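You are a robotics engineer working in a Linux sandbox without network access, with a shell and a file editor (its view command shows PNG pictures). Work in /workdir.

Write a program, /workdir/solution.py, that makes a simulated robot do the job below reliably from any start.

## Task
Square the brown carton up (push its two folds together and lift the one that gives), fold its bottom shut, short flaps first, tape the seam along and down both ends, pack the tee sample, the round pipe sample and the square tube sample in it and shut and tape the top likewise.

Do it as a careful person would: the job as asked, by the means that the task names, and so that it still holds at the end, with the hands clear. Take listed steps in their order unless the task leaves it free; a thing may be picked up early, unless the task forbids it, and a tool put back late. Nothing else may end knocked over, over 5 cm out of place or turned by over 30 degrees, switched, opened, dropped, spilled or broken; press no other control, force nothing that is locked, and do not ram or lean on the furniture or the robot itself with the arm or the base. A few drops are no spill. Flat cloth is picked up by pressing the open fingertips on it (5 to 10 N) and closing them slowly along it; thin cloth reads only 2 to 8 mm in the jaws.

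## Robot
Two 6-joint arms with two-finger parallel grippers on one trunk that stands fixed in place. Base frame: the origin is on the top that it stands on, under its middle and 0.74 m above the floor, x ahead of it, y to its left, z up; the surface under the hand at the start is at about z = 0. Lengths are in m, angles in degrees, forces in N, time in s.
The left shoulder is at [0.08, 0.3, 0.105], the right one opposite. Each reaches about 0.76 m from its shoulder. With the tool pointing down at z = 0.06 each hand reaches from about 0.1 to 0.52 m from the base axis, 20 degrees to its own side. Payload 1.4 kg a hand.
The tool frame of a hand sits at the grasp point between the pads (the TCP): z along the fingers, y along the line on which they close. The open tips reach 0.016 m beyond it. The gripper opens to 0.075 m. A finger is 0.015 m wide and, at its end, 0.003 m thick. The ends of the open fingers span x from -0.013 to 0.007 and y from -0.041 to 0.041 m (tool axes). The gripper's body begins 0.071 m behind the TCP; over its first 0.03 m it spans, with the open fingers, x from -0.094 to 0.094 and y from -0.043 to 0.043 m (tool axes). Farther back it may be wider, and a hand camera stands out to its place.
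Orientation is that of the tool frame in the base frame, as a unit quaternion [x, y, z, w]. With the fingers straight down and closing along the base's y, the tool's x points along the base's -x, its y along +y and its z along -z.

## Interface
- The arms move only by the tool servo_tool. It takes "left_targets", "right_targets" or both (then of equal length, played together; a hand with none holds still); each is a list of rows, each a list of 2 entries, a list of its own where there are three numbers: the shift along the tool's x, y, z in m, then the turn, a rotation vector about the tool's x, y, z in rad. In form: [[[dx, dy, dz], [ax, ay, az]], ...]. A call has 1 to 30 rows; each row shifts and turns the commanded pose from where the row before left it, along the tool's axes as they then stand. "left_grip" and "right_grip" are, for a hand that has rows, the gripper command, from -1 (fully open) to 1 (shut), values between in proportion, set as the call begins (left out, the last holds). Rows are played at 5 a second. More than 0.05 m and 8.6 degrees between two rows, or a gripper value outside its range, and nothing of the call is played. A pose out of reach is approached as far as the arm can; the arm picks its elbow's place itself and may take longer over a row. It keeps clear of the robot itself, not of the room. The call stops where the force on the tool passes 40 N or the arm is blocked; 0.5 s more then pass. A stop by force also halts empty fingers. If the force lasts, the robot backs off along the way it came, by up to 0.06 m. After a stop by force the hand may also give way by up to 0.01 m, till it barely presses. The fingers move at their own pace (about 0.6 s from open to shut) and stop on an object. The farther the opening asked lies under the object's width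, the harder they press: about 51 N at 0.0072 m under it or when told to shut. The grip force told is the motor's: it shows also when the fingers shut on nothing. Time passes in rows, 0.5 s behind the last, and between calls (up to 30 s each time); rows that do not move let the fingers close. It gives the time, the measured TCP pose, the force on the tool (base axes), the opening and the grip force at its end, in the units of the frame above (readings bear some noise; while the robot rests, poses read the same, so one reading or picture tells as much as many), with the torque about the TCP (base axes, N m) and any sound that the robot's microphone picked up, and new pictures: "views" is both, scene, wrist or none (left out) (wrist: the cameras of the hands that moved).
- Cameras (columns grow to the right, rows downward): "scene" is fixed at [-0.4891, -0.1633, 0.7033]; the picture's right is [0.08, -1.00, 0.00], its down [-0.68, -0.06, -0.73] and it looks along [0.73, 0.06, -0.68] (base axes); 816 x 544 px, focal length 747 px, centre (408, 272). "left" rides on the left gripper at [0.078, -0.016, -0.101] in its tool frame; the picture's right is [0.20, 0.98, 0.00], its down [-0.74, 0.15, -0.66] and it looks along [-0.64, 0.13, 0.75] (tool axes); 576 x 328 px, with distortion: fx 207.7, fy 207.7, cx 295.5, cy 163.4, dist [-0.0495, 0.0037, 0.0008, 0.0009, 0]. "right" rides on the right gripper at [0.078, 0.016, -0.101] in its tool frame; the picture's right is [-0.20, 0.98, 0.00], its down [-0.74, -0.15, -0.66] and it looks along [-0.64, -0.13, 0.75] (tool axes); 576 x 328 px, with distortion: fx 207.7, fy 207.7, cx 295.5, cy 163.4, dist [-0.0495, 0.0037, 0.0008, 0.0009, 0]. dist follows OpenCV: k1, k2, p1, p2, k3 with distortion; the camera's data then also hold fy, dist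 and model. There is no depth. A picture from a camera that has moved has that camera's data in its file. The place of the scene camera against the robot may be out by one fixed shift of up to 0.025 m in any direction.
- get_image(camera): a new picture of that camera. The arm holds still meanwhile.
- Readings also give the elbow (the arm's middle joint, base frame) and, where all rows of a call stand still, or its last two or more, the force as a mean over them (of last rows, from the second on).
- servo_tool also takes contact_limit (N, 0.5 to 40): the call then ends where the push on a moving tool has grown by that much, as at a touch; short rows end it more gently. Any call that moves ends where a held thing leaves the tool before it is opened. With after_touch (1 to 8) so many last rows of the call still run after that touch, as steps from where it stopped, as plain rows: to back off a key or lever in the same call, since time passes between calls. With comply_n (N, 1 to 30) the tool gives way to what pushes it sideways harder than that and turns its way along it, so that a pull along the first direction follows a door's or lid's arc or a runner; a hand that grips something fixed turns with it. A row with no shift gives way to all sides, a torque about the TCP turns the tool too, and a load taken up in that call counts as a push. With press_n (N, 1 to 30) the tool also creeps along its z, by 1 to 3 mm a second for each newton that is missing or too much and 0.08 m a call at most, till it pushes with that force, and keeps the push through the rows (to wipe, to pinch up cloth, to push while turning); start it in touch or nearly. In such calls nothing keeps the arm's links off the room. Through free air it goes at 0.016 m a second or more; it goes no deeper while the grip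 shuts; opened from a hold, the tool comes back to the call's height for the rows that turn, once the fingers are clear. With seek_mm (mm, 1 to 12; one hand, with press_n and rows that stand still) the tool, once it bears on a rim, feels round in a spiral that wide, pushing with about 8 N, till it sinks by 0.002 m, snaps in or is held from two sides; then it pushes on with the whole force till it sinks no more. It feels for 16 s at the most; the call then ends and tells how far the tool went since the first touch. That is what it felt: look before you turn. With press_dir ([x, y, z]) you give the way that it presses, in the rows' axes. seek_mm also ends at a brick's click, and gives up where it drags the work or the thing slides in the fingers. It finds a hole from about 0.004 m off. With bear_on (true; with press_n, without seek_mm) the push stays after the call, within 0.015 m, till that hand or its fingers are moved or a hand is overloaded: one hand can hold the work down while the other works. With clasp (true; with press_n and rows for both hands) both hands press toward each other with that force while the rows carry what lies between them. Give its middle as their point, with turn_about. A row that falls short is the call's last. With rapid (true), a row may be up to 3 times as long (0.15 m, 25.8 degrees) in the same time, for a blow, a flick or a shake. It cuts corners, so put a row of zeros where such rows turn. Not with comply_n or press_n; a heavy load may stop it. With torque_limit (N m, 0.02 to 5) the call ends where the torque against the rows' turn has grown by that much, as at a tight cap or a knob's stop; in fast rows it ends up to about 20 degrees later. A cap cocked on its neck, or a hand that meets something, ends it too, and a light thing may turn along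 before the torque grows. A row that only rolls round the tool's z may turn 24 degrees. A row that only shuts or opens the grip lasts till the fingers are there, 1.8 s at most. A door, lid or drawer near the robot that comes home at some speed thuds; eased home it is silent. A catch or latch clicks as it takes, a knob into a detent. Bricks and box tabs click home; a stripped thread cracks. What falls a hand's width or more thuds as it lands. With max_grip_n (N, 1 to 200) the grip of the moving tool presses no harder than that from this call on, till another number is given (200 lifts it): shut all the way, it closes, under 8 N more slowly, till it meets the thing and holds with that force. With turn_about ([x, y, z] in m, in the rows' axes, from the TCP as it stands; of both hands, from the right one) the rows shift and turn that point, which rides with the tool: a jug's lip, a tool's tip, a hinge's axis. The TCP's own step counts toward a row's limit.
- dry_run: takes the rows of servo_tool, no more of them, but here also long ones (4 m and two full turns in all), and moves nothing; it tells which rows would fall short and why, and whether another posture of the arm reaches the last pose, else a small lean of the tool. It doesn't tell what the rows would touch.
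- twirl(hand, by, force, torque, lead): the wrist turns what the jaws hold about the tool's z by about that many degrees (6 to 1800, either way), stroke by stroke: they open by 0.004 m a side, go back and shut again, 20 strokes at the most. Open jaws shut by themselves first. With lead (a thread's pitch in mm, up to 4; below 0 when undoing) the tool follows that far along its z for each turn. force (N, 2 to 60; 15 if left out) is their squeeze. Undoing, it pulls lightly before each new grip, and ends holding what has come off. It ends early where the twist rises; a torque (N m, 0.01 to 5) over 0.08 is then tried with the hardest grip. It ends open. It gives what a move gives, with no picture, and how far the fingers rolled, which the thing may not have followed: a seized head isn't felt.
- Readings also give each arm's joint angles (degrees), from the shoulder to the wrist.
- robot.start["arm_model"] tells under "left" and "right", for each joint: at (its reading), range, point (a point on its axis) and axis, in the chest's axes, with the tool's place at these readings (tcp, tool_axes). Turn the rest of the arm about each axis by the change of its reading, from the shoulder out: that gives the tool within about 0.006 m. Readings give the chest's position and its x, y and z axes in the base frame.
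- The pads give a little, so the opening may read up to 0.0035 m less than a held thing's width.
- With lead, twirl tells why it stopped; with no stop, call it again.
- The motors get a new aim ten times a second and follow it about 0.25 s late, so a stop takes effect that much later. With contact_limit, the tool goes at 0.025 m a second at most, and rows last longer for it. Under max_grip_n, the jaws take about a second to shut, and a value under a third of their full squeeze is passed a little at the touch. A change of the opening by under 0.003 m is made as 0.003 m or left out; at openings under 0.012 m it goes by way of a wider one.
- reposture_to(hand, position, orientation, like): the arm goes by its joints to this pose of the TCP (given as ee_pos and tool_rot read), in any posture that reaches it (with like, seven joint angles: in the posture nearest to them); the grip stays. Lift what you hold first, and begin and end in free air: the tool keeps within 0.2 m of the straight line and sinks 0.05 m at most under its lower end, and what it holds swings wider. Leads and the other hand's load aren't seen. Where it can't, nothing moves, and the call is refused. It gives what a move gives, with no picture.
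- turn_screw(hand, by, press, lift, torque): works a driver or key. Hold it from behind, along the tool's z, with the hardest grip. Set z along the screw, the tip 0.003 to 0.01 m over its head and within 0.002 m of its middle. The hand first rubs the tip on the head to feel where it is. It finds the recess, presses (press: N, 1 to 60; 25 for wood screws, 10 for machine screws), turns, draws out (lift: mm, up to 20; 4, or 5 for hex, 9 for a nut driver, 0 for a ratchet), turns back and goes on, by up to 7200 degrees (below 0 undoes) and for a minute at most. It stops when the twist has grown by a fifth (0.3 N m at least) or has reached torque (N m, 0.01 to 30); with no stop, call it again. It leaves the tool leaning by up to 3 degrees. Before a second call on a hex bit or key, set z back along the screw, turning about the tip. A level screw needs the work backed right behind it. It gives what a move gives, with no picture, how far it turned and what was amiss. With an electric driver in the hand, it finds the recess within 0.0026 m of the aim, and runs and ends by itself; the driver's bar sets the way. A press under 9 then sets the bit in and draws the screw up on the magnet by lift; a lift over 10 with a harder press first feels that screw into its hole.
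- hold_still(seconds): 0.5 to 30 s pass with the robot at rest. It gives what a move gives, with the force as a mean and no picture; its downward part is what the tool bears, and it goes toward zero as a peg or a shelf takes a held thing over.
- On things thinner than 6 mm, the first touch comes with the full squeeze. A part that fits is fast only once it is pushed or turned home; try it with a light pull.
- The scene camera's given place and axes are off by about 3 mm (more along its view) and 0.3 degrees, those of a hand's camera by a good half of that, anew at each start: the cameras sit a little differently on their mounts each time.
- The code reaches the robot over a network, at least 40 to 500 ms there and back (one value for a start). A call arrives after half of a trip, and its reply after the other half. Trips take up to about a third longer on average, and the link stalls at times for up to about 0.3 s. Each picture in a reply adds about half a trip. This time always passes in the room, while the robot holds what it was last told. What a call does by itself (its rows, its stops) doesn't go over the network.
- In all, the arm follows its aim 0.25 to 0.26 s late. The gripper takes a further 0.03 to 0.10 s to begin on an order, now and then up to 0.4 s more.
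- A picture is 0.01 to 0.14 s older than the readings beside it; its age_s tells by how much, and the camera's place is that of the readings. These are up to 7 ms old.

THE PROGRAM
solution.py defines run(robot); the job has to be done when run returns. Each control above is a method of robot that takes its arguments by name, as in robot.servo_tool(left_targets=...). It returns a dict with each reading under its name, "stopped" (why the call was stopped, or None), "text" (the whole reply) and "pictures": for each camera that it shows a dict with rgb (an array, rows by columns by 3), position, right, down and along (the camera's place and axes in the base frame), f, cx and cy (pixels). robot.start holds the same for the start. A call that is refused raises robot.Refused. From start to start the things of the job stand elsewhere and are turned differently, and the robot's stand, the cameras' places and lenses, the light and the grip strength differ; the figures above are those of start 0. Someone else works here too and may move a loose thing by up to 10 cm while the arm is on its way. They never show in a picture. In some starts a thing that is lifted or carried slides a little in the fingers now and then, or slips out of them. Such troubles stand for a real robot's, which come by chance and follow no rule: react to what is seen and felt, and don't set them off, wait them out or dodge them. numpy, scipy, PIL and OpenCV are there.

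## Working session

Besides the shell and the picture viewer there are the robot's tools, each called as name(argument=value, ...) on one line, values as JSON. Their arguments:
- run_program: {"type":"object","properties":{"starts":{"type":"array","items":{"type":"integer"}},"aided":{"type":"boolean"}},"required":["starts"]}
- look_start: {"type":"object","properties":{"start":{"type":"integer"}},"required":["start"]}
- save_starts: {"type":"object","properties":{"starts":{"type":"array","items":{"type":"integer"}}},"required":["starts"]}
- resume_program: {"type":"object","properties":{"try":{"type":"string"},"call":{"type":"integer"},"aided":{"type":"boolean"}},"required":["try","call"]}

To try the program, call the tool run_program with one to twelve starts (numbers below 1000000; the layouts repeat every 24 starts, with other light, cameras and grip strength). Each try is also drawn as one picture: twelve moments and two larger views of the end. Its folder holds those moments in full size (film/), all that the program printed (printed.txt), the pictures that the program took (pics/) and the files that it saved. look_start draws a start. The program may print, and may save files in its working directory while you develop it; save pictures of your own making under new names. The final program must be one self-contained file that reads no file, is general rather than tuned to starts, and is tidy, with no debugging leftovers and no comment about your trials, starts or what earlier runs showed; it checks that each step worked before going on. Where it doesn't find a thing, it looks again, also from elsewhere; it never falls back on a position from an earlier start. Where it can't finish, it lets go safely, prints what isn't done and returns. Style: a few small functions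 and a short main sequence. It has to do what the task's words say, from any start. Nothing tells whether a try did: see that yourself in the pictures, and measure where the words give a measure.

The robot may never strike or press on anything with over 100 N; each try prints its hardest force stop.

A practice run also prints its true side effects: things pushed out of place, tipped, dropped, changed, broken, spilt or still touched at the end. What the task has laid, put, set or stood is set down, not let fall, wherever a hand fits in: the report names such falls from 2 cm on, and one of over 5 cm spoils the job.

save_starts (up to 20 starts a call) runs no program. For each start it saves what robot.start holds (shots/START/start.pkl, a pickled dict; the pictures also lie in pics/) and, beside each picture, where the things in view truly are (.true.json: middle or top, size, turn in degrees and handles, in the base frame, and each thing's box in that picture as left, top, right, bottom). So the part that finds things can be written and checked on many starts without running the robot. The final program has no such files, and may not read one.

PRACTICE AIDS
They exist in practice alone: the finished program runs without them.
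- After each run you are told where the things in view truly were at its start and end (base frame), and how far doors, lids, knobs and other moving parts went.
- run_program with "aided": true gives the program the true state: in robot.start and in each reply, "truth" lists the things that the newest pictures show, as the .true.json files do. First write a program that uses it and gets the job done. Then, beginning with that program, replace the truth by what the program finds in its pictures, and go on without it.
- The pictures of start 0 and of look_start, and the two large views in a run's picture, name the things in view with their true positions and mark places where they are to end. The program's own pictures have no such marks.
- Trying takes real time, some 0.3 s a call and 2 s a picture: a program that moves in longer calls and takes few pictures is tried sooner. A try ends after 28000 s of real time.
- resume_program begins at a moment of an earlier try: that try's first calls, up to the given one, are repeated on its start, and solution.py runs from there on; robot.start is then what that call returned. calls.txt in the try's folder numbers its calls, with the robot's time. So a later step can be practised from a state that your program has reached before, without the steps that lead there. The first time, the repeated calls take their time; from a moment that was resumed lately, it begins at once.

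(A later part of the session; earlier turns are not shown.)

```bash
cd /workdir; cat src/j_bench.py src/k_pack.py src/y_main.py dev/harness.py dev/mock.py dev/mock_more.py dev/off.py
```

```text
# ---------------------------------------------------------------- making room on the bench

FOOT = grid(np.linspace(-.21, .21, 15), (-.096, 0, .096), [.015])     # of the leaflet
HOOK = V(.153, -.052, .053)     # the rim of the gun's roller


def leaflet_room(b, M, P, radii=0):
    """How far the leaflet, at the poses M, stays from these balls."""
    return outside(xf(inv(M), P), radii, b.leaflet.solids(np.zeros(3)))


def by_edge(h, M, up, pitch, off=0):
    """Jaws on the side edge of the leaflet's face."""
    return M @ Leaflet.parts[0] @ T(V(.2 * SIDE[h], 0, up), pointing(180 * (h == R), pitch)) @ T(Z * -off)


def move_leaflet(b, need, usual, span):
    """Takes the leaflet by an edge and slides it to a pose near the usual one for which need(pose) is above 0."""
    def room(h, x, y, yaw, up, pitch):
        M = flat(x, y, yaw)
        hand = [by_edge(h, place, up, pitch, off) for place in (b.leaflet.pose, M) for off in (0, .04)]
        return np.min([need(M), b.fit(h, hand, ('leaflet', 'arm'), .03) * 5 + .01,
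                       outside(xf(M, FOOT), 0, b.obstacles(['leaflet'])) * 5], 0)

    def plan():
        choices = [(h, choose(lambda *x: room(h, *x), (*usual, .13, 15), (*span, .1, 13), .02)) for h in BASE]
        choice[:] = h, x = max(choices, key=lambda c: min(room(c[0], *c[1]), .015) - .03 * norm(c[1][:2] - usual[:2]))
        print('#leaflet', h, I(x * V(1000, 1000, 1, 1000, 1)), round(float(room(h, *x)), 3))
        return {h: by_edge(h, b.leaflet.pose, *x[3:], .04)}

    choice = []
    approach(b, b.leaflet, plan, {L: .03, R: .03})
    (h, x), start = choice, b.leaflet.pose
    b.move(h, by_edge(h, start, *x[3:], .035))
    b.settle(h)
    b.move(h, by_edge(h, start, *x[3:]), .01)
    b.settle(h)
    b.grip(h, 1)
    b.say('edge', h)
    if b.leaflet.home is None:
        b.leaflet.home = b.leaflet.x.copy()
    b.follow({h: [by_edge(h, M, *x[3:]) for M in line(start, flat(*x[:3]), .01, 1.5)]})
    b.say('slid', h)
    b.relax(h)
    b.leaflet.x = x[:3]
    note(b, b.leaflet)
    b.grip(h, jaws(.03))
    b.move(h, by_edge(h, b.leaflet.pose, *x[3:], .04), .01)
    see(b, b.leaflet, least=.45)


def rake(b, thing):
    """Draws a far sample nearer with the nose of the gun that the right hand holds."""
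    def hook(turn, lean, drawn, z):
        head = deg(np.arctan2(*(p - BASE[R])[1::-1]))
        u = rz(head + turn)[..., 0]
        behind = abs(u @ thing.pose[:3, :3]) @ thing.half + .022 - drawn
        axes = rz(head) @ ry(90 - lean) @ rx(180) @ rz(9)
        return T(p + u * behind[..., None] + Z * z, axes) @ T(-HOOK) @ inv(b.held[1])

    def room(turn, first, last, drawn):
        poses = [hook(turn, *at, z) for at in ((first, 0), (last, drawn)) for z in (.005, .07)]
        lane = p + Z * .01 + V(1, .7, .4)[:, None] * (poses[2] - poses[0])[..., None, :3, 3]
        return np.minimum(b.fit(R, poses, (thing.name, 'arm')), outside(lane, .02, b.obstacles([thing.name])))

    p = thing.pose[:3, 3]
    turn, first, last, drawn = x = choose(room, (0, 18, 10, np.clip(distance(thing) - .5, .11, .17)), (35, 22, 25, .05), .015)
    print('#rake', thing.name, I(x * V(1, 1, 1, 1000)), round(float(room(*x)), 3))
    if room(*x) < -.01:
        return
    bring(b, {R: hook(turn, first, 0, .08)})
    b.say('hover', R)
    b.move(R, hook(turn, first, 0, .04), .006)
    z = (b.touch(R, hook(turn, first, 0, 0), .025) - hook(turn, first, 0, 0))[2, 3]
    b.say(f'hook {z:.3f}', R)
    if z < .022:
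        b.move(R, hook(turn, first, 0, z + .004))
        b.move(R, hook(turn, last, drawn, z + .004), .006)
        b.say('raked', R)
        thing.x[:2] -= (drawn - .02) * unit((hook(turn, 0, 0, 0) - hook(turn, 0, .1, 0))[:2, 3])
        note(b, thing)
    b.nudge(R, Z * .06, .006)


def draw_near(b, zone=()):
    """Rakes the samples till the right hand reaches them all."""
    for _ in range(4):
        far = out_of_reach(b)
        if not far:
            return
        pick(b, b.gun)
        check_hold(b)
        for thing in far:
            rake(b, thing)
        put(b, free_spot(b, b.gun.x, (.35, .35, 90), zone)[0])
        for thing in far:
            inspect(b, thing)


def foreseen(b):
    """The robot as it will be when the carton stands open for packing."""
    carton = b.carton if b.carton.height == UPRIGHT else b.carton.but(FOLDING, 90, np.zeros(4), height=UPRIGHT, lower=SHUT)
    return unladen(b, carton=carton.solids(carton.x))


def bring_closer(b, thing, zone=()):
    """Sets a sample down outside the zone, if possible where it can be taken straight from above."""
    others = [other for other in (b.gun, *b.samples.values()) if other is not thing]
    if best_grasp(b, thing)[0] < 0:
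        _, grasp, x = best_grasp(b, thing, skip=[other.name for other in others])
        P, radii, _, _ = b.balls(R, ik(R, thing.pose @ grasp.pose(*x))[0], grasp.opening)
        for other in others:
            set_aside(b, other, [*zone, *[box(T(p), [-r - .015] * 3, [r + .015] * 3) for p, r in zip(P, radii)]])
    pick(b, thing)
    usual, later = (.5, -.35, yaw_of(b.pose(R) @ b.held[1])), foreseen(b)
    for again in ([g.pose(*g.usual) for g in thing.grasps(True)], [inv(b.held[1])]):
        spot, room = free_spot(b, usual, (.25, .35, 90), zone, lambda pose: np.max(
            [grasp_room(later, thing, pose @ M, .06) for M in again], 0) - .006)
        if room > 0:
            break
    put(b, spot)
    see(b, thing, least=.5)


def work_zone(b):
    """The part of the bench that the carton is going to pass over, with room for the right hand at its end."""
    def area(M, x0, x1, y0, y1):
        return box(M, (x0, y0, -1), (x1, y1, 1))

    flats = [lerp(b.carton.pose, OPENING, t) for t in (.2, .6, 1)]
    tubes = [lerp(OPENING, TIPPING, t) for t in (.5, 1)] + [FOLDING, TAPING]
    return ([area(M, -.12, .265, -.13, .13) for M in flats] + [area(OPENING, .2, .32, -.1, .06)]
            + [area(M, -.12, .12, -.13, .13) for M in tubes] + [area(M, 0, .2, -.07, .07) for M in tubes])


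def distance(thing):
    return norm(thing.x[:2] - BASE[R][:2])


def out_of_reach(b):
    """The samples that lie too far off for the right hand, the nearest first."""
    return [thing for thing in sorted(b.samples.values(), key=distance)
            if distance(thing) > .53 and best_grasp(unladen(b), thing, skip=(Gun.name, *b.samples))[0] < .007]


def arm_room(b):
    """Balls that fill the arms where they come near the leaflet: at the carton, and out at the samples."""
    hands = [(L, anchor(OPENING)), (L, on_top(b.carton.but(TAPING, height=UPRIGHT), -.035, .06, 0, -42, 45))]
    lanes = []
    for thing in b.samples.values():
        room, grasp, x = best_grasp(b, thing, skip=list(b.solids))
        if room < .007:
            lanes.append((np.linspace(BASE[R], V(*thing.x[:2], .06), 12), [.06] * 12))
        elif distance(thing) > .45:
            hands.append((R, thing.pose @ grasp.pose(*x)))
    return [np.concatenate(part) for part in zip(*[b.balls(h, ik(h, M)[0], 0)[:2] for h, M in hands], *lanes)]


def make_room(b):
    """Gets the leaflet and the small things out of the carton's way, and the samples within reach."""
    def need(M):
        return np.minimum(leaflet_room(b, M, *arms), outside(xf(M, FOOT), 0, zone) + .006)

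    arms, zone = arm_room(b), work_zone(b)
    for least in (-.007, -.015):
        if need(b.leaflet.pose) < least:
            move_leaflet(b, need, b.leaflet.x, (.3, .3, 35))
    b.mark('leaflet')
    draw_near(b, zone)
    set_aside(b, b.gun, zone)
    zone.append(solid(T(), [-Y], [.12]))
    for thing in sorted(b.samples.values(), key=distance):
        if within(thing, zone[:-1]) or best_grasp(foreseen(b), thing, skip=(Gun.name, *b.samples))[0] < .002:
            bring_closer(b, thing, zone)


def astray(thing):
    return thing.home is not None and (V(*dist(thing.pose, flat(*thing.home))) > (.035, 20)).any()


def tidy(b):
    """Puts back what was moved, first sliding the carton from the leaflet's place, and takes the hands away."""
    def room(x, y, yaw):
        C = flat(x, y, yaw)
        P = xf(C, grid(np.linspace(-.114, .114, 5), (-.08, .08), (0, .1)))
        pins = [pin_room(b, h, [C @ T(Z * .07)], usual, ('carton', 'arm', 'leaflet')) for h, usual in PINS.items()]
        return np.min([leaflet_room(b, flat(*b.leaflet.home), P) + .015, clearance(b, P, ('carton', 'leaflet'))] + pins, 0)

    for _ in range(3):
        if astray(see(b, b.gun)):
            pick(b, b.gun)
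            put(b, free_spot(b, b.gun.home, (.02, .02, 12))[0])
        if astray(b.leaflet):
            slide(b, flat(*choose(room, b.carton.x[:3], (.15, .15, 35), .015)))
            corners = marks(b.carton.shapes, b.carton.poses(b.carton.x))
            move_leaflet(b, lambda M: leaflet_room(b, M, corners) + .01, b.leaflet.home, (.02, .02, 14))
    for h in BASE:
        withdraw(b, h)
    if astray(b.gun) or astray(b.leaflet):
        raise Trouble('not everything is back in its place')


# ---------------------------------------------------------------- packing

BERTHS = {Tee: (.047, 10), Pipe: (-.047, 0), Tube: (.005, 0)}     # across the carton, and how the hand leans there


def fetch(b, thing):
    """Takes a sample straight from above. One that lies too far off for that is first set down nearer."""
    for _ in range(3):
        see(b, thing, least=.5)
        if best_grasp(b, thing, True)[0] > .002:
            return pick(b, thing, True)
        if best_grasp(b, thing, skip=(Gun.name, *b.samples))[0] < -.002:
            draw_near(b)
        bring_closer(b, thing)
    raise Trouble(f'the {thing.name} cannot be taken from above')


def pack(b, kind):
    """Sets a sample down in the middle of the carton's length, where the short flaps will pass over it."""
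    def inside(y, z, lean):
        return b.carton.pose @ T((0, y, z), rx(lean) @ pointing(0, 90))

    thing, (y, lean) = b.samples[kind.name], BERTHS[kind]
    withdraw(b, L)
    fetch(b, thing)
    approach(b, b.carton, lambda: {R: inside(.005, .24, 19)})
    b.settle(R)
    M = inside(y, .007, lean) @ T(-b.held[1][:3, 3] * (0, 1, 1))
    way = [inside(.005, .24, 19), inside(.005, .17, 8), inside(0, .125, 0), shift(M, Z * .045)]
    for pose in way:
        b.move(R, pose, .015)
        b.settle(R)
        b.say('in', R)
    lower(b, M)
    if dist(b.pose(R), M)[0] > .016:
        raise Trouble(f'the {thing.name} does not go down into the carton')
    release(b, .009)
    del b.samples[thing.name], b.solids[thing.name]
    for pose in way[::-1]:
        b.move(R, pose, .015)


# ---------------------------------------------------------------- the job

STEPS = (('finding the things', survey), ('making room', make_room), ('squaring the carton up', square_up),
         ('turning it bottom up', turn_bottom_up), ('folding its bottom', shut), ('taping its bottom', tape),
         ('turning it upright', turn_upright), ('packing the tee', lambda b: pack(b, Tee)),
         ('packing the pipe', lambda b: pack(b, Pipe)), ('packing the tube', lambda b: pack(b, Tube)),
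         ('folding its top', shut), ('taping its top', tape), ('putting things back', tidy))


def let_go(b):
    """Takes the force off, backs the hands away and sets down what the right one holds."""
    b.relax(L, R)
    if b.held and b.gap(R) < .002:
        release(b, .03)
    for h in BASE:
        with suppress(Trouble):
            b.goal[h] = b.pose(h)
            if not (h == R and b.held) and b.now[h + '_gripper_force'] > 10 and b.gap(h) > .0005:
                b.grip(h, jaws(min(b.gap(h) + .02, .075)))
            b.move(h, backed(b.goal[h], .025), .01)
    with suppress(Trouble):
        withdraw(b, L)
    with suppress(Trouble):
        if b.held:
            put(b, free_spot(b, b.held[0].x, (.1, .1, 45))[0])
        withdraw(b, R)


def attempt(b, step):
    """Does a step, up to three times over; gives the last trouble if it never worked."""
    for again in range(3):
        try:
            if again and step is not survey:
                b.carton = see(b, b.carton)
            return step(b)
        except Trouble as why:
            trouble = why
            b.oops(why)
            let_go(b)
    return trouble


def job(b):
    for i, (name, step) in enumerate(STEPS):
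        if i < b.done: continue
        trouble = attempt(b, step)
        if trouble:
            print(f'Not done: {", ".join(name for name, _ in STEPS[i:])} ({trouble}).')
            return
        b.done = i + 1; b.mark(f's{i}')
        if i == b.last: return
    print('The carton is packed and taped.')

# ---- development harness (not part of the final program)
import pickle,time,base64,zlib,traceback
np.set_printoptions(precision=4,suppress=True,linewidth=200)
def I(v): return '('+','.join(str(int(round(x))) for x in v)+')'
MM=V(1000,1000,1)
def pack_(o):
    if isinstance(o,Thing): return ('THING',type(o).__name__,{k:pack_(v) for k,v in o.__dict__.items() if k not in('shapes',)})
    if isinstance(o,dict): return {k:pack_(v) for k,v in o.items()}
    if isinstance(o,list): return [pack_(v) for v in o]
    if isinstance(o,tuple) and o and isinstance(o[0],Thing): return [pack_(v) for v in o]
    return o
def unpack(o):
    if isinstance(o,tuple) and len(o)==3 and isinstance(o[0],str) and o[0]=='THING': t=globals()[o[1]].__new__(globals()[o[1]]);t.__dict__.update(unpack(o[2]));return t
    if isinstance(o,dict): return {k:unpack(v) for k,v in o.items()}
    if isinstance(o,list): return [unpack(v) for v in o]
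    return o
class Dev(Job):
    done=0
    @property
    def last(s): return LAST
    def oops(s,e):
        print('TROUBLE',f'#{s.n}',e,[f'{f.name}:{f.lineno}' for f in traceback.extract_tb(e.__traceback__)][1:-1]);s._oops=getattr(s,'_oops',0)+1
        if s._oops>OOPS: raise KeyError('enough')
    def __init__(s,robot,state=None):
        Job.__init__(s,robot);s.n=0;s.truth={};s._log=[];s._views=[];s._marks={}
        if state and state['bias'][L].ndim==1: state['bias']={h:np.zeros((2,6)) for h in BASE}
        if state: state.pop('r',0);state.pop('seen',0);s.__dict__.update(unpack(state));BASE.update({h:BUILT[h]+s.fix[SLOT[h]+6:][:3] for h in BASE})
        if s.held: s.held=(s.samples.get(s.held[0].name,s.gun),s.held[1])
        s.note(s.now)
    def note(s,r):
        if 'truth' not in r and 'time' not in r: return
        s._seen={t['name']:t for t in r.get('truth',[]) or []};s.truth.update(s._seen)
    def snap(s):
        d=pack_({k:v for k,v in s.__dict__.items() if k not in('robot','now') and not k.startswith('_')})
        d['seen']=s._seen;d['r']={k:v for k,v in s.now.items() if k not in('pictures','truth','text')};return pickle.loads(pickle.dumps(d))
    def mark(s,name): s._marks[name]=s.snap();print(f'== {name} @{s.n} t{s.now["time"]:.0f}',carton_state(s))
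    def call(s,control,**a):
        if s.now['time']>TCAP: raise KeyError('enough time')
        r=Job.call(s,control,**a);s.n+=1;s.note(r)
        msg=[l for l in r.get('text','').split('\n') if 'out of reach' in l or 'stopped' in l or 'sound' in l or ('heard' in l and 'rip' not in l and 'snap' not in l)]
        if control=='dry_run' and ('short by' in r['text'] or not hasattr(s,'_dry')): s._dry=1;print('   dry',r['text'][:200].replace('\n',' '));msg=0
        if msg: print(f'   >>#{s.n}',[l[:40]+'..'+l[-110:] if len(l)>160 else l for l in msg])
        s._log.append(pickle.loads(pickle.dumps(dict(n=s.n,seen=s._seen,r={k:v for k,v in s.now.items() if k not in('pictures','truth','text')},goal=s.goal,fix=s.fix,push=s.push,sent=s.sent,side=s.side,bias=s.bias))));return r
    def view(s,name,picture):
        v=Job.view(s,name,picture);v.n=s.n
        if SAVE: s._views.append((s.n,name,dict(picture,rgb=cv2.imencode('.png',picture['rgb'])[1]),dict(s.snap(),bare=0,inland=0)))
        return v
    def play(s,paths,grips=(),**o):
        for h,p in paths.items():
            q,m=ik(h,p)
            if m.min()<0: print('! reach',h,I(q[m.argmin()]),round(m.min(),1),int(m.argmin()),len(p))
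            keep=s.load[h];s.load[h]=keep[:0];c=s.room(h,q,skip=[k for k in s.solids if k not in('leaflet','wall')]+['arm'],tips=.05).min();s.load[h]=keep
            if c<-.005: print(f'! room #{s.n}',h,round(c,3))
        Job.play(s,paths,grips)
    def force(s,h): return np.array(s.now.get(h+'_mean force',s.now[h+'_wrist_force']))
    def say(s,tag,*hs):
        print(f'#{s.n} {tag}',*[f'|{h[0]} p{I(s.pose(h)[:3,3]*1000)} e{I((s.pose(h)-s.goal[h])[:3,3]*1000)} a{I(deg(rotvec(s.pose(h)[:3,:3]@s.goal[h][:3,:3].T)))} F{I(s.force(h))} g{s.gap(h)*1000:.0f}' for h in hs],carton_state(s))
    def gunsay(s,Q,a,roller):
        o='';t=s._seen.get('red tape gun');M=cpose(s) if s._seen and 'MOCK' not in globals() else None
        if t and M is not None:
            n=M[:3,2]*np.sign(M[:3,2]@Q[:3,1]);c,h=[(V(*p)-M[:3,3])@n for p in(t['centre'],t['handles'][0])];o=f'Y{(c+1.57*(c-h))*1000:.0f} lean{deg((h-c)/.092):.0f} d{I(Q[:3,:3].T@(t["centre"]-xf(s.pose(R)@s.held[1],Z*.029))*1000)} C{I(xf(inv(Q),M[:3,3])[:2]*1000)}{wrap(yaw_of(M)-yaw_of(Q),180):.0f}'
        snd=[l for l in s.now.get('text','').split('\n') if l.startswith('heard')]
        print(f'#{s.n}',I(V(*a)*(1000,1000,1,1,1)),'ro',I(xf(inv(Q)@s.pose(R),roller)*1000),'F',I(Q[:3,:3].T@s.force(R)),o,*[l[7:] for l in snd])
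SAVE=True;LAST=99;OOPS=5;TCAP=2900
def part(b,n): return b._seen.get(('brown carton '+n).strip())
def W(b):
    for k in('left','right','back'):
        t=part(b,k+' wall')
        if t: return 180-t['now'] if k=='back' else t['now']
    return 90
def cpose(b):
    """true pose of the carton: origin mid of the walls, x to the right wall, y to the top, z to the back wall"""
    w=rad(W(b));s=V(np.cos(w),0,np.sin(w));n=V(s[2],0,-s[0])
    Q={'left wall':(V(-.11,0,0)-n*.002,n),'right wall':(V(.11,0,0)+n*.002,-n),'back wall':(s*.075+V(0,0,.002),V(0,0,-1)),'':(-s*.075-V(0,0,.002),V(0,0,1))};P={k:v[0] for k,v in Q.items()}
    for w,(p,n) in Q.items():
        w=w.split(' ')[0] or 'front'
        for e,k in(('top',1),('bottom',-1)):
            t=part(b,f'{w} {e} flap')
            if t: a=rad(t['now']);P[f'{w} {e} flap']=p+n*.0375*np.sin(a)+V(0,k*((.0465 if w in('left','right') else .0505)+.0375*np.cos(a)),0)
    K=[k for k in P if part(b,k)]
    if len(K)<3: return None
    A=np.array([P[k] for k in K],float);B=np.array([part(b,k)['centre'] for k in K])
    r=Rotation.align_vectors(B-B.mean(0),A-A.mean(0))[0].as_matrix();return T(B.mean(0)-r@A.mean(0),r)
def carton_state(b):
    if 'MOCK' in globals() or not b._seen: return ''
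    g=lambda n:(f"{part(b,n)['now']:.0f}" if part(b,n) else '?');o=f'W{W(b):.1f}'
    for e in('bottom','top'):
        f='/'.join(g(f'{w} {e} flap') for w in('left','right','front','back'))
        if f.strip('-0?/'): o+=' '+e[0].upper()+f
    M=cpose(b)
    if M is not None: o+=f" C{I(M[:3,3]*1000)}{I(Rotation.from_matrix(M[:3,:3]).as_euler('ZYX',degrees=True))}"
    return o
def true_x(b,t):
    if t.name=='carton':
        M=cpose(b)
        if M is None: return None
        w=W(b) if (M[2,2]>.7 or M[2,1]>.7) else 180-W(b)
        p=M[:3,3]-(0 if t.height else M[:3,0]*.075*np.cos(rad(w)));return V(*p[:2],yaw_of(M),w)
    k=[v for n,v in b._seen.items() if t.name in n and not t.name=='carton']
    return V(*k[0]['centre'][:2],k[0].get('yaw',0)) if k else None
_find=find
def find(b,ts,views,*a,**k):
    t0=time.time();ok=t=_find(b,ts,views,*a,**k)
    if not ok: print(f'#{b.n} NOT FOUND {ts[0].name} {len(views)}v');return ok
    x=true_x(b,t)
    if VERB: print(f'#{b.n} find {t.name} {len(views)}v {t.share:.2f} {I(t.x*np.r_[MM,[1]*(len(t.x)-3)]) if t.name=="carton" else I(t.x*MM)}',f'g{ts.index(t)}'*(len(ts)>1),'' if x is None else f'err {I((t.x[:2]-x[:2])*1000)}{I(wrap(t.x[2:len(x)]-x[2:],180))}')
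    return ok
VERB=True
def run(robot):
    st=None
    if 'STATES' in globals():
        S=[pickle.loads(zlib.decompress(base64.b64decode(x))) for x in STATES];st=min(S,key=lambda s:abs(s['r']['time']-robot.start['time'])+norm(np.subtract(s['r']['right_ee_pos'],robot.start['right_ee_pos'])))
    b=Dev(robot,st)
    try: job(b)
    except Trouble as e: print('TROUBLE',e,[f'{f.name}:{f.lineno}' for f in traceback.extract_tb(e.__traceback__)][1:-1])
    except Exception as e: print('ENOUGH' if 'enough' in str(e) else traceback.format_exc())
    b.mark('end');pickle.dump({'log':b._log,'views':b._views,'marks':b._marks},open('log.pkl','wb'));print('\n'+' '*2500)
_identify=identify
def identify(b,p,views):
    k=_identify(b,p,views);print('#ID',I(p*1000),*[f'{t.share:.2f}' for t in k],I(max(k,key=lambda t:t.share).x*MM));return k
# kinematic stand-in: catches crashes, reach and self-collision before a real run.  mock.py START[,START..] [v]
import sys,io,contextlib,os,json;os.chdir('/tmp')
G={'__name__':'sol','MOCK':1};exec(open('/workdir/solution.py').read(),G);globals().update({k:v for k,v in G.items() if k!='__name__'})
LAYOUT=pickle.load(open('/workdir/dev/layouts.pkl','rb'))
class Mock:
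    class Refused(Exception): pass
    def __init__(s,k):
        s.start=pickle.load(open(f'/workdir/shots/{k%24}/start.pkl','rb'));s.pics=s.start['pictures']
        s.cmd={h:T(s.start[h+'_ee_pos'],Rotation.from_quat(s.start[h+'_tool_rot']).as_matrix()) for h in BASE}
        if 'STATES' in G:
            st=[pickle.loads(zlib.decompress(base64.b64decode(x))) for x in G['STATES']];st=min(st,key=lambda a:norm(a['leaflet'][2]['x'][:2]-LAYOUT[k%24]['leaflet'][:2]));s.cmd=st['sent'];s.start=dict(st['r'],pictures=s.pics)
        s.r=dict(s.start,text='',stopped=None)
    def servo_tool(s,views=None,**a):
        s.r=r=dict(s.r)
        for h in BASE:
            for d,w in a.get(h+'_targets',[]): s.cmd[h]=s.cmd[h]@T(d,rot(w))
            M=s.cmd[h];r[h+'_ee_pos']=M[:3,3];r[h+'_tool_rot']=Rotation.from_matrix(M[:3,:3]).as_quat()
            if h+'_grip' in a: r[h+'_finger_gap']=.0375*(1-a[h+'_grip'])
        r['time']+=.5+.2*max(len(a.get(h+'_targets',[])) for h in BASE);return r
    def get_image(s,camera): return {'pictures':s.pics}
_leads=Bot.leads
def leads(s,h,path):
    q,a=_leads(s,h,path);c=s.own_room(h,q+a).min()
    if c<-.012: print(f'! guard #{s.n}',h,round(c,3))
    return q,a*0
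Mock.dry_run=lambda s,**a:{'text':''}
Bot.leads=leads;Bot.look=lambda s,*c:[];Bot.view=lambda s,*c:None;Dev.view=Bot.view;Dev.snap=lambda s:dict.fromkeys(('n','seen','r','goal','fix','push'))
def touch(s,h,goal,*a,**k): s.move(h,goal);return goal
Bot.touch=touch
def find(b,ts,views,*a,**k):
    t=ts[0]
    if not hasattr(t,'share'): t.x[:3]=LAYOUT[K%24][t.name]
    t.share=1;b.solids[t.name]=t.solids(t.x);return t
G['find']=find
if os.path.exists('/workdir/dev/mock_more.py'): exec(open('/workdir/dev/mock_more.py').read())
for K in eval(sys.argv[1]+','):
    o=io.StringIO();t0=time.time()
    with contextlib.redirect_stdout(o): G['run'](Mock(K))
    print('START',K,f'{time.time()-t0:.0f}s')
    for l in o.getvalue().split('\n'):
        if l.strip() and (l[0] not in '#=' or len(sys.argv)>2): print(' ',l[:200])
def chart(b,views):
    ly=LAYOUT[K%24];g=ly['tape gun'];sq=abs(g[2]-5)<1;n=V(1,0,0) if sq else V(.707,.707,0);u=V(n[1],-n[0],0);v0=.68 if sq else n[:2]@g[:2]+.535;u0=u[:2]@g[:2]
    b.solids['wall']=[solid(T(),[-n],[-v0+.025])];b.bench=solid(T(),[n,-n,u],[v0,.75-v0,u0+.42]);b.bare=(CELLS@n<v0)&(CELLS@n>v0-.75)&(CELLS@u<u0+.42)
    for k,v in ly.items():
        if 'sample' in k or 'insul' in k: b.bare&=norm(CELLS[...,:2]-v[:2],axis=-1)>.045
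    b.bare&=outside(CELLS[...,None,:]+Z*.001,.005,b.obstacles(['clutter']))>0
def find_samples(b,views):
    chart(b,views)
    for k in(Tee,Pipe,Tube): t=k(*LAYOUT[K%24][k.name]);t.share=1;b.samples[t.name]=t;b.solids[t.name]=t.solids(t.x)
G.update(chart=chart,find_samples=find_samples)
_grip=Bot.grip
def grip(s,h,v,**k):
    _grip(s,h,v,**k)
    if v==1 and h==R:
        import inspect;f=inspect.stack()[1].frame.f_locals
        if 'thing' in f: s.now['right_finger_gap']=f['grasp'].width
Bot.grip=grip
G['check_hold']=lambda b:None
_n=[0]
def bare(b,views):
    _n[0]+=1;return np.zeros(25)*(1 if _n[0]%5 in(3,4,0) else np.nan)
G['bare']=bare
exec(open('/workdir/dev/vis.py').read())
LAYOUT=pickle.load(open('/workdir/dev/layouts.pkl','rb'))
def world(k):
    b=Dev(Still(start(k)));ly=LAYOUT[k]
    for t in(b.leaflet,b.gun,b.carton): t.x[:3]=ly[t.name];b.solids[t.name]=t.solids(t.x)
    for c in(Tee,Pipe,Tube): t=c(*ly[c.name]);b.samples[t.name]=t;b.solids[t.name]=t.solids(t.x)
    g=ly['tape gun'];sq=abs(g[2]-5)<1;n=V(1,0,0) if sq else V(.707,.707,0);b.solids['wall']=[solid(T(),[-n],[-(.66 if sq else n[:2]@g[:2]+.51)])]
    u=V(n[1],-n[0],0);v0=.68 if sq else n[:2]@g[:2]+.535;b.bench=solid(T(),[n,-n,u],[v0,.75-v0,u[:2]@g[:2]+.42])
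    b.goal={h:fk(h,REST[h]) for h in BASE};b.loose=('carton','tape gun','arm','others',*b.samples);return b
def why(b,h,M,skip=(),gap=0):
    q,m=ik(h,M);P,r,s,e=b.balls(h,q,gap);r=r.copy();d={k:v.min() for k,v in off_stand(P,r).items() if k!=h}
    d['own']=np.minimum(off_stand(P,r)[h],to_segment(P,s,e)-.039-r)[:-11].min()-.005;r[:2]-=.03;d['table']=(P[:,2]-r).min()+.008
    d.update({k:outside(P,r,v) for k,v in b.solids.items() if k not in skip});k=min(d,key=d.get)
    return f'{I(q)} m{m:.0f} {k} {d[k]*1000:.0f}'
exec(open('/workdir/dev/top.py').read())
```

```bash
cd /workdir; cat src/g_square.py
```

```text
# ---------------------------------------------------------------- squaring the carton up and turning it over

# Where both arms can work on the carton: to open it, to tip it up, to fold its flaps and to tape it.
OPENING, TIPPING = flat(.255, -.18, -56), flat(.312, -.255, -97)
FOLDING, TAPING = flat(.31, -.2, -50), flat(.325, -.21, -53)


def fold(angle):
    """The fold that rises, in the frame of the lying carton."""
    return V(LONG, 0, WALL) + ry(-angle)[..., 0] * 2 * SHORT


def upright_tip(C, p, tilt, out=28, at=END):
    """Shut fingers with their flat toward -x, the hand leaning toward +x by tilt and toward -y by out."""
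    return C @ T(p, ry(tilt) @ rx(out) @ pointing(0, 90, -90)) @ T(-at)


def anchor(C, z=0):
    return tip(C, (-.117, 0, z), -18, 52, -90)


PAW = V(.002, .0375, .016)      # the end of one of the open fingers


def astride(C, angle, up=0, off=0):
    """Open fingers astride the rising fold, one on the roof and one behind the wall."""
    behind = max(0, WALL / np.sin(rad(angle)) - .014 / np.tan(rad(angle))) + off
    return upright_tip(C, fold(angle) + V(behind - .0728, 0, WALL + .001 + up), 14, 18, PAW)


def finger(C, x, y, head, pitch, z=.012):
    return tip(C, V(x, y, z), head, pitch, -90)


def drag(b, goal):
    """Slides the flat carton to the goal under a fingertip of each hand."""
    def room(h, *x):
        return b.fit(h, [finger(C, *x, z) for C in (b.carton.pose, goal) for z in (.01, .05)], ('carton', 'arm'))

    def plan():
        for h, usual in ((L, (-.06, .02, 0, 75)), (R, (.1, .03, 0, 98))):
            spots[h] = choose(lambda *x: room(h, *x), usual, (.04, .06, 40, 23), .02)
        return {h: finger(b.carton.pose, *spots[h], .05) for h in BASE}

    spots = {}
    approach(b, b.carton, plan, {L: 0, R: 0})
    C = b.carton.pose
    for h in BASE:
        b.goal[h] = b.touch(h, finger(C, *spots[h]))
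        b.press(h, -4 * Z)
    paths = {h: [M @ inv(C) @ b.goal[h] for M in line(C, goal, .012, 3)] for h in BASE}
    b.push = {h: [(unit((paths[h][-1] - b.goal[h])[:3, 3]) * 2 - 4 * Z, END)] for h in BASE}
    b.follow(paths, .006, 3)
    b.relax(L, R)
    b.moves({h: shift(b.pose(h), Z * .04) for h in BASE})
    b.carton = see(b, b.carton.but(goal))


def push_folds(b, height):
    """Pushes the two folds of the flat carton together and lifts the right one, which gives."""
    approach(b, b.carton, lambda: {L: anchor(b.carton.pose @ T(-X * .008), .04),
                                   R: upright_tip(b.carton.pose, (.28, 0, .03), 28)}, {L: 0, R: 0})
    C = b.carton.pose
    u = C[:3, 0]
    b.move(L, anchor(C, .02))
    b.settle(L)
    b.goal[L] = b.touch(L, anchor(C, .004))
    b.press(L, -14 * Z)
    z = xf(b.touch(R, upright_tip(C, (.28, 0, 0), 28)), END)[2] + height
    b.move(R, upright_tip(C, (.28, 0, z + .006), 28))
    b.move(R, upright_tip(C, (.27, 0, z), 28))
    b.settle(R)
    b.move(R, upright_tip(C, (.25, 0, z), 28), .005)
    for angle, force in ((2, 5), (2, 10), (2, 16), (2, 22), (2, 28), (5, 28), (8, 28), (11, 26), (15, 24), (20, 20),
                         (28, 16), (38, 12), (50, 9), (62, 7), (76, 5), (90, 4)):
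        b.push = {L: [(u * force * .8 - Z * max(14, force * .7), END)],
                  R: [(C[:3, :3] @ unit(V(-LONG, 0, WALL) - fold(angle)) * force, END)]}
        p = fold(angle) - fold(2) + V(.25 + .01 * min(1, (angle - 2) / 30), 0, z)
        b.play({R: line(b.goal[R], upright_tip(C, p, np.clip(32 - .6 * angle, -3, 28)), .006), L: [b.goal[L]] * 2})
    b.hold(20)
    b.relax(R)
    b.play({R: [upright_tip(C, fold(a) + V(.0003 * (90 - a), 0, 0), -3) for a in range(86, 14, -4)]})
    b.nudge(R, u * .02 + Z * .03)
    b.relax(L)
    b.nudge(L, Z * .03 - u * .01)
    b.carton = see(b, *[b.carton.but(angle=a) for a in (40, 25, 55, 2)])


def lean_over(b):
    """Leans the half open carton over to the other side and holds it there, so that it springs back to square."""
    approach(b, b.carton, lambda: {L: anchor(b.carton.pose @ T(-X * .008), .03),
                                   R: astride(b.carton.pose, b.carton.x[3], .035, .015)}, {L: 0, R: .075})
    C, now = b.carton.pose, b.carton.x[3]
    u = C[:3, 0]

    def lean(steps):
        for a, along, down in steps:
            if a > now:
                b.push[R] = [(-u * along, PAW * (1, -1, 1)), (-Z * down, PAW)]
                b.move(R, astride(C, a, .003 * (not down)), .008)

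    b.goal[L] = b.touch(L, anchor(C, .004))
    b.press(L, u * 3 - Z * 6)
    b.move(R, astride(C, now, .004, .012), .008)
    b.settle(R)
    lean([(now + 5, 2, 0), (55, 3, 0), (70, 3, 0), (82, 3, 2), (89, 3, 9), (93, 2, 19)])
    b.relax(L)
    b.nudge(L, (Z - u) * .02)
    note(b, b.carton.but(angle=93))
    withdraw(b, L)
    lean([(102, 0, 16), (115, 0, 9), (130, 0, 5), (138, 0, 4)])
    b.hold(30)
    b.hold(25)
    b.relax(R)
    b.play({R: [astride(C, a, .005) for a in range(134, 76, -4)]})
    b.nudge(R, u * .012 + Z * .008)
    b.nudge(R, u * .085)
    b.carton = see(b, *[b.carton.but(angle=a) for a in (90, 75, 55)])


def square_up(b):
    for height in (.009, .008, .011, .007, .009):
        for _ in range(3):
            if b.carton.x[3] < 12 and (V(*dist(b.carton.pose, OPENING)) > (.015, 5)).any():
                drag(b, OPENING)
        if b.carton.x[3] < 12:
            push_folds(b, height)
    for _ in range(3):
        if 12 < b.carton.x[3] < 85:
            lean_over(b)
    if not 83 < b.carton.x[3] < 100:
        raise Trouble('the carton is not square')


SIDE = {L: -1, R: 1}
PINS = {L: (0, 20, 0), R: (135, 25, 0)}     # how the fingers usually point at the end walls


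def pin(h, F, off, *angles):
    """A fingertip on an end wall; F lies midway between the two walls."""
    return tip(F, X * SIDE[h] * (LONG + WALL + .001 + off), *angles)


def pin_room(b, h, way, angles, skip):
    """How well a hand that points so fits on the end wall all along the way, with only its tip touching."""
    poses = [pin(h, way[0], .025, *angles)] + [pin(h, F, 0, *angles) for F in way]
    return np.minimum(b.fit(h, poses, skip, force=way[0][..., :3, 0] * -6 * SIDE[h]),
                      skim(h, pointing(*angles), X * SIDE[h]) / 800)


def clasp(b, course, force):
    """Holds the carton between a fingertip on each end wall, and takes their middle through the frames of course()."""
    def plan():
        way = course()
        for h, usual in PINS.items():
            angles[h] = choose(lambda *x: pin_room(b, h, way, x, ('carton', 'arm')), usual, (45, 40, 180), .02)
        print('#pins', {h: (I(a), round(float(pin_room(b, h, way, a, ('carton', 'arm'))), 3)) for h, a in angles.items()})
        return {h: pin(h, way[0], .025, *angles[h]) for h in BASE}

    angles = {}
    approach(b, b.carton, plan, {L: 0, R: 0})
    way = course()
    b.moves({h: pin(h, way[0], .015, *angles[h]) for h in BASE})
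    b.settle(L, R)
    b.moves({h: pin(h, way[0], 0, *angles[h]) for h in BASE}, .008)
    for F, G in zip([way[0]] + way, way):
        b.push = {h: [(-SIDE[h] * G[:3, 0] * force, END)] for h in BASE}
        b.play({h: [pin(h, M, 0, *angles[h]) for M in line(F, G, .008, 2) + [G] * 2] for h in BASE})
        b.say('pin', L, R)
        if norm(xf(b.pose(L), END) - xf(b.pose(R), END)) < 2 * LONG - .02:
            break
    b.relax(L, R)
    b.hold(2)
    b.moves({h: pin(h, G, .025, *angles[h]) for h in BASE}, .008)


def slide(b, goal, within=(.012, 4)):
    """Slides the open carton to the goal. The fingers press a little aslant, so that it stays square."""
    def course():
        c = b.carton
        F = T(Z * max(c.height - .02, .07), rz((c.x[3] - 90) / 3)) if c.height else T(ry(-c.x[3])[:, 0] * .05, ry(-3))
        return [M @ F for M in (c.pose, lerp(c.pose, aim, .5), aim)]

    aim = goal
    for _ in range(3):
        if (V(*dist(b.carton.pose, goal)) > within).any():
            clasp(b, course, 3.5)
            b.carton = see(b, b.carton.but(goal))
            if (V(*dist(b.carton.pose, aim)) < (.025, 10)).all():
                aim = lerp(goal, aim @ inv(b.carton.pose) @ goal, .7)


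def nip(C, angle, slant, x, off=0):
    """Jaws on the near edge of the lying carton's roof, coming in aslant from the left."""
    return C @ T(fold(angle) + V(x - LONG, -.107 - off, WALL / 2), rz(-slant) @ frame(Y, -X)) @ T(Z * -off)


def tipped(C, angle):
    """The lying carton's frame when it has been tipped away from the robot and still touches the bench."""
    return C @ T(Z * (.126 * np.sin(rad(angle)) + .079 * np.cos(rad(angle))), rx(-angle)) @ T(Z * -.079)


def nip_room(b, C, slant, x, skip):
    poses = [nip(C, 90, slant, x, .028)] + [nip(tipped(C, a), 90, slant, x) for a in (0, 30)]
    corner = xf(inv(nip(T(), 90, slant, x)), (-.112, -.1215, .156))[..., 0]
    return np.minimum(b.fit(L, poses, skip, .04), corner - .001)


def stand_up(b, goal):
    """Takes the lying carton by its near flap and stands it at the goal, bottom up."""
    def plan():
        grasp[:] = choose(lambda *x: nip_room(b, b.carton.pose, *x, ('carton', 'arm')), (58, -.04), (20, .06), .02)
        return {L: nip(b.carton.pose, b.carton.x[3], *grasp, .03)}

    grasp = np.zeros(2)
    withdraw(b, R)
    approach(b, b.carton, plan, {L: .04})
    c = b.carton
    b.move(L, plan()[L])
    b.settle(L)
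    b.move(L, nip(c.pose, c.x[3], *grasp), .01)
    b.settle(L)
    b.grip(L, 1)
    b.say('nip', L)
    b.press(L, Z * -2.5)
    b.follow({L: [nip(c.pose, a, *grasp) for a in np.arange(c.x[3], 108, 2)]}, .01, 2)
    b.say('lean', L)
    b.relax(L)
    b.play({L: [nip(c.pose, a, *grasp) for a in range(106, 90, -2)]})
    b.say('back', L)
    b.push[L] = [(Z * 1.2, Z * .09)]
    way = [shift(tipped(lerp(c.pose, goal, (a / 90) ** 2), a), Z * min(a / 1500, .01)) for a in range(2, 91, 2)]
    b.play({L: [nip(C, 92, *grasp) for C in way]})
    b.settle(L)
    b.say('over', L)
    b.relax(L)
    b.nudge(L, Z * -.012, .003)
    b.say('down', L)
    b.grip(L, jaws(.03))
    b.move(L, nip(tipped(goal, 90), 92, *grasp, .03), .01)
    b.carton = see(b, c.but(goal, 88, height=BOTTOM_UP), c, c.but(goal))


def turn_bottom_up(b):
    for _ in range(3):
        if b.carton.height == LYING:
            slide(b, TIPPING)
            stand_up(b, FOLDING)
    if b.carton.height != BOTTOM_UP:
        raise Trouble('the carton does not stand')


def turn_upright(b):
    """Lifts the carton by two points off its middle, so that it swings round, and sets it down on its taped bottom."""
    def course():
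        if b.carton.height == LYING:
            first, *way = (-.033, .07), (0, .128), (0, .128), (0, .1), (.009, .083)
        else:
            first, *way = (-.037, .098), (0, .162), (0, .162), (-.035, .15), (.05, .124), (.037, .078)
        return [b.carton.pose @ T((0, *first))] + [goal @ T((0, *p)) for p in way]

    goal = FOLDING @ flat(-.012, .01, -8)
    for _ in range(4):
        if b.carton.height != UPRIGHT:
            clasp(b, course, 7)
            c = b.carton.but(goal)
            turned = [c.but(angle=90, upper=np.zeros(4), lower=SHUT, height=h) for h in (UPRIGHT, LYING)]
            b.carton = see(b, *turned, c)
    if b.carton.height != UPRIGHT:
        raise Trouble('the carton is not upright')
```

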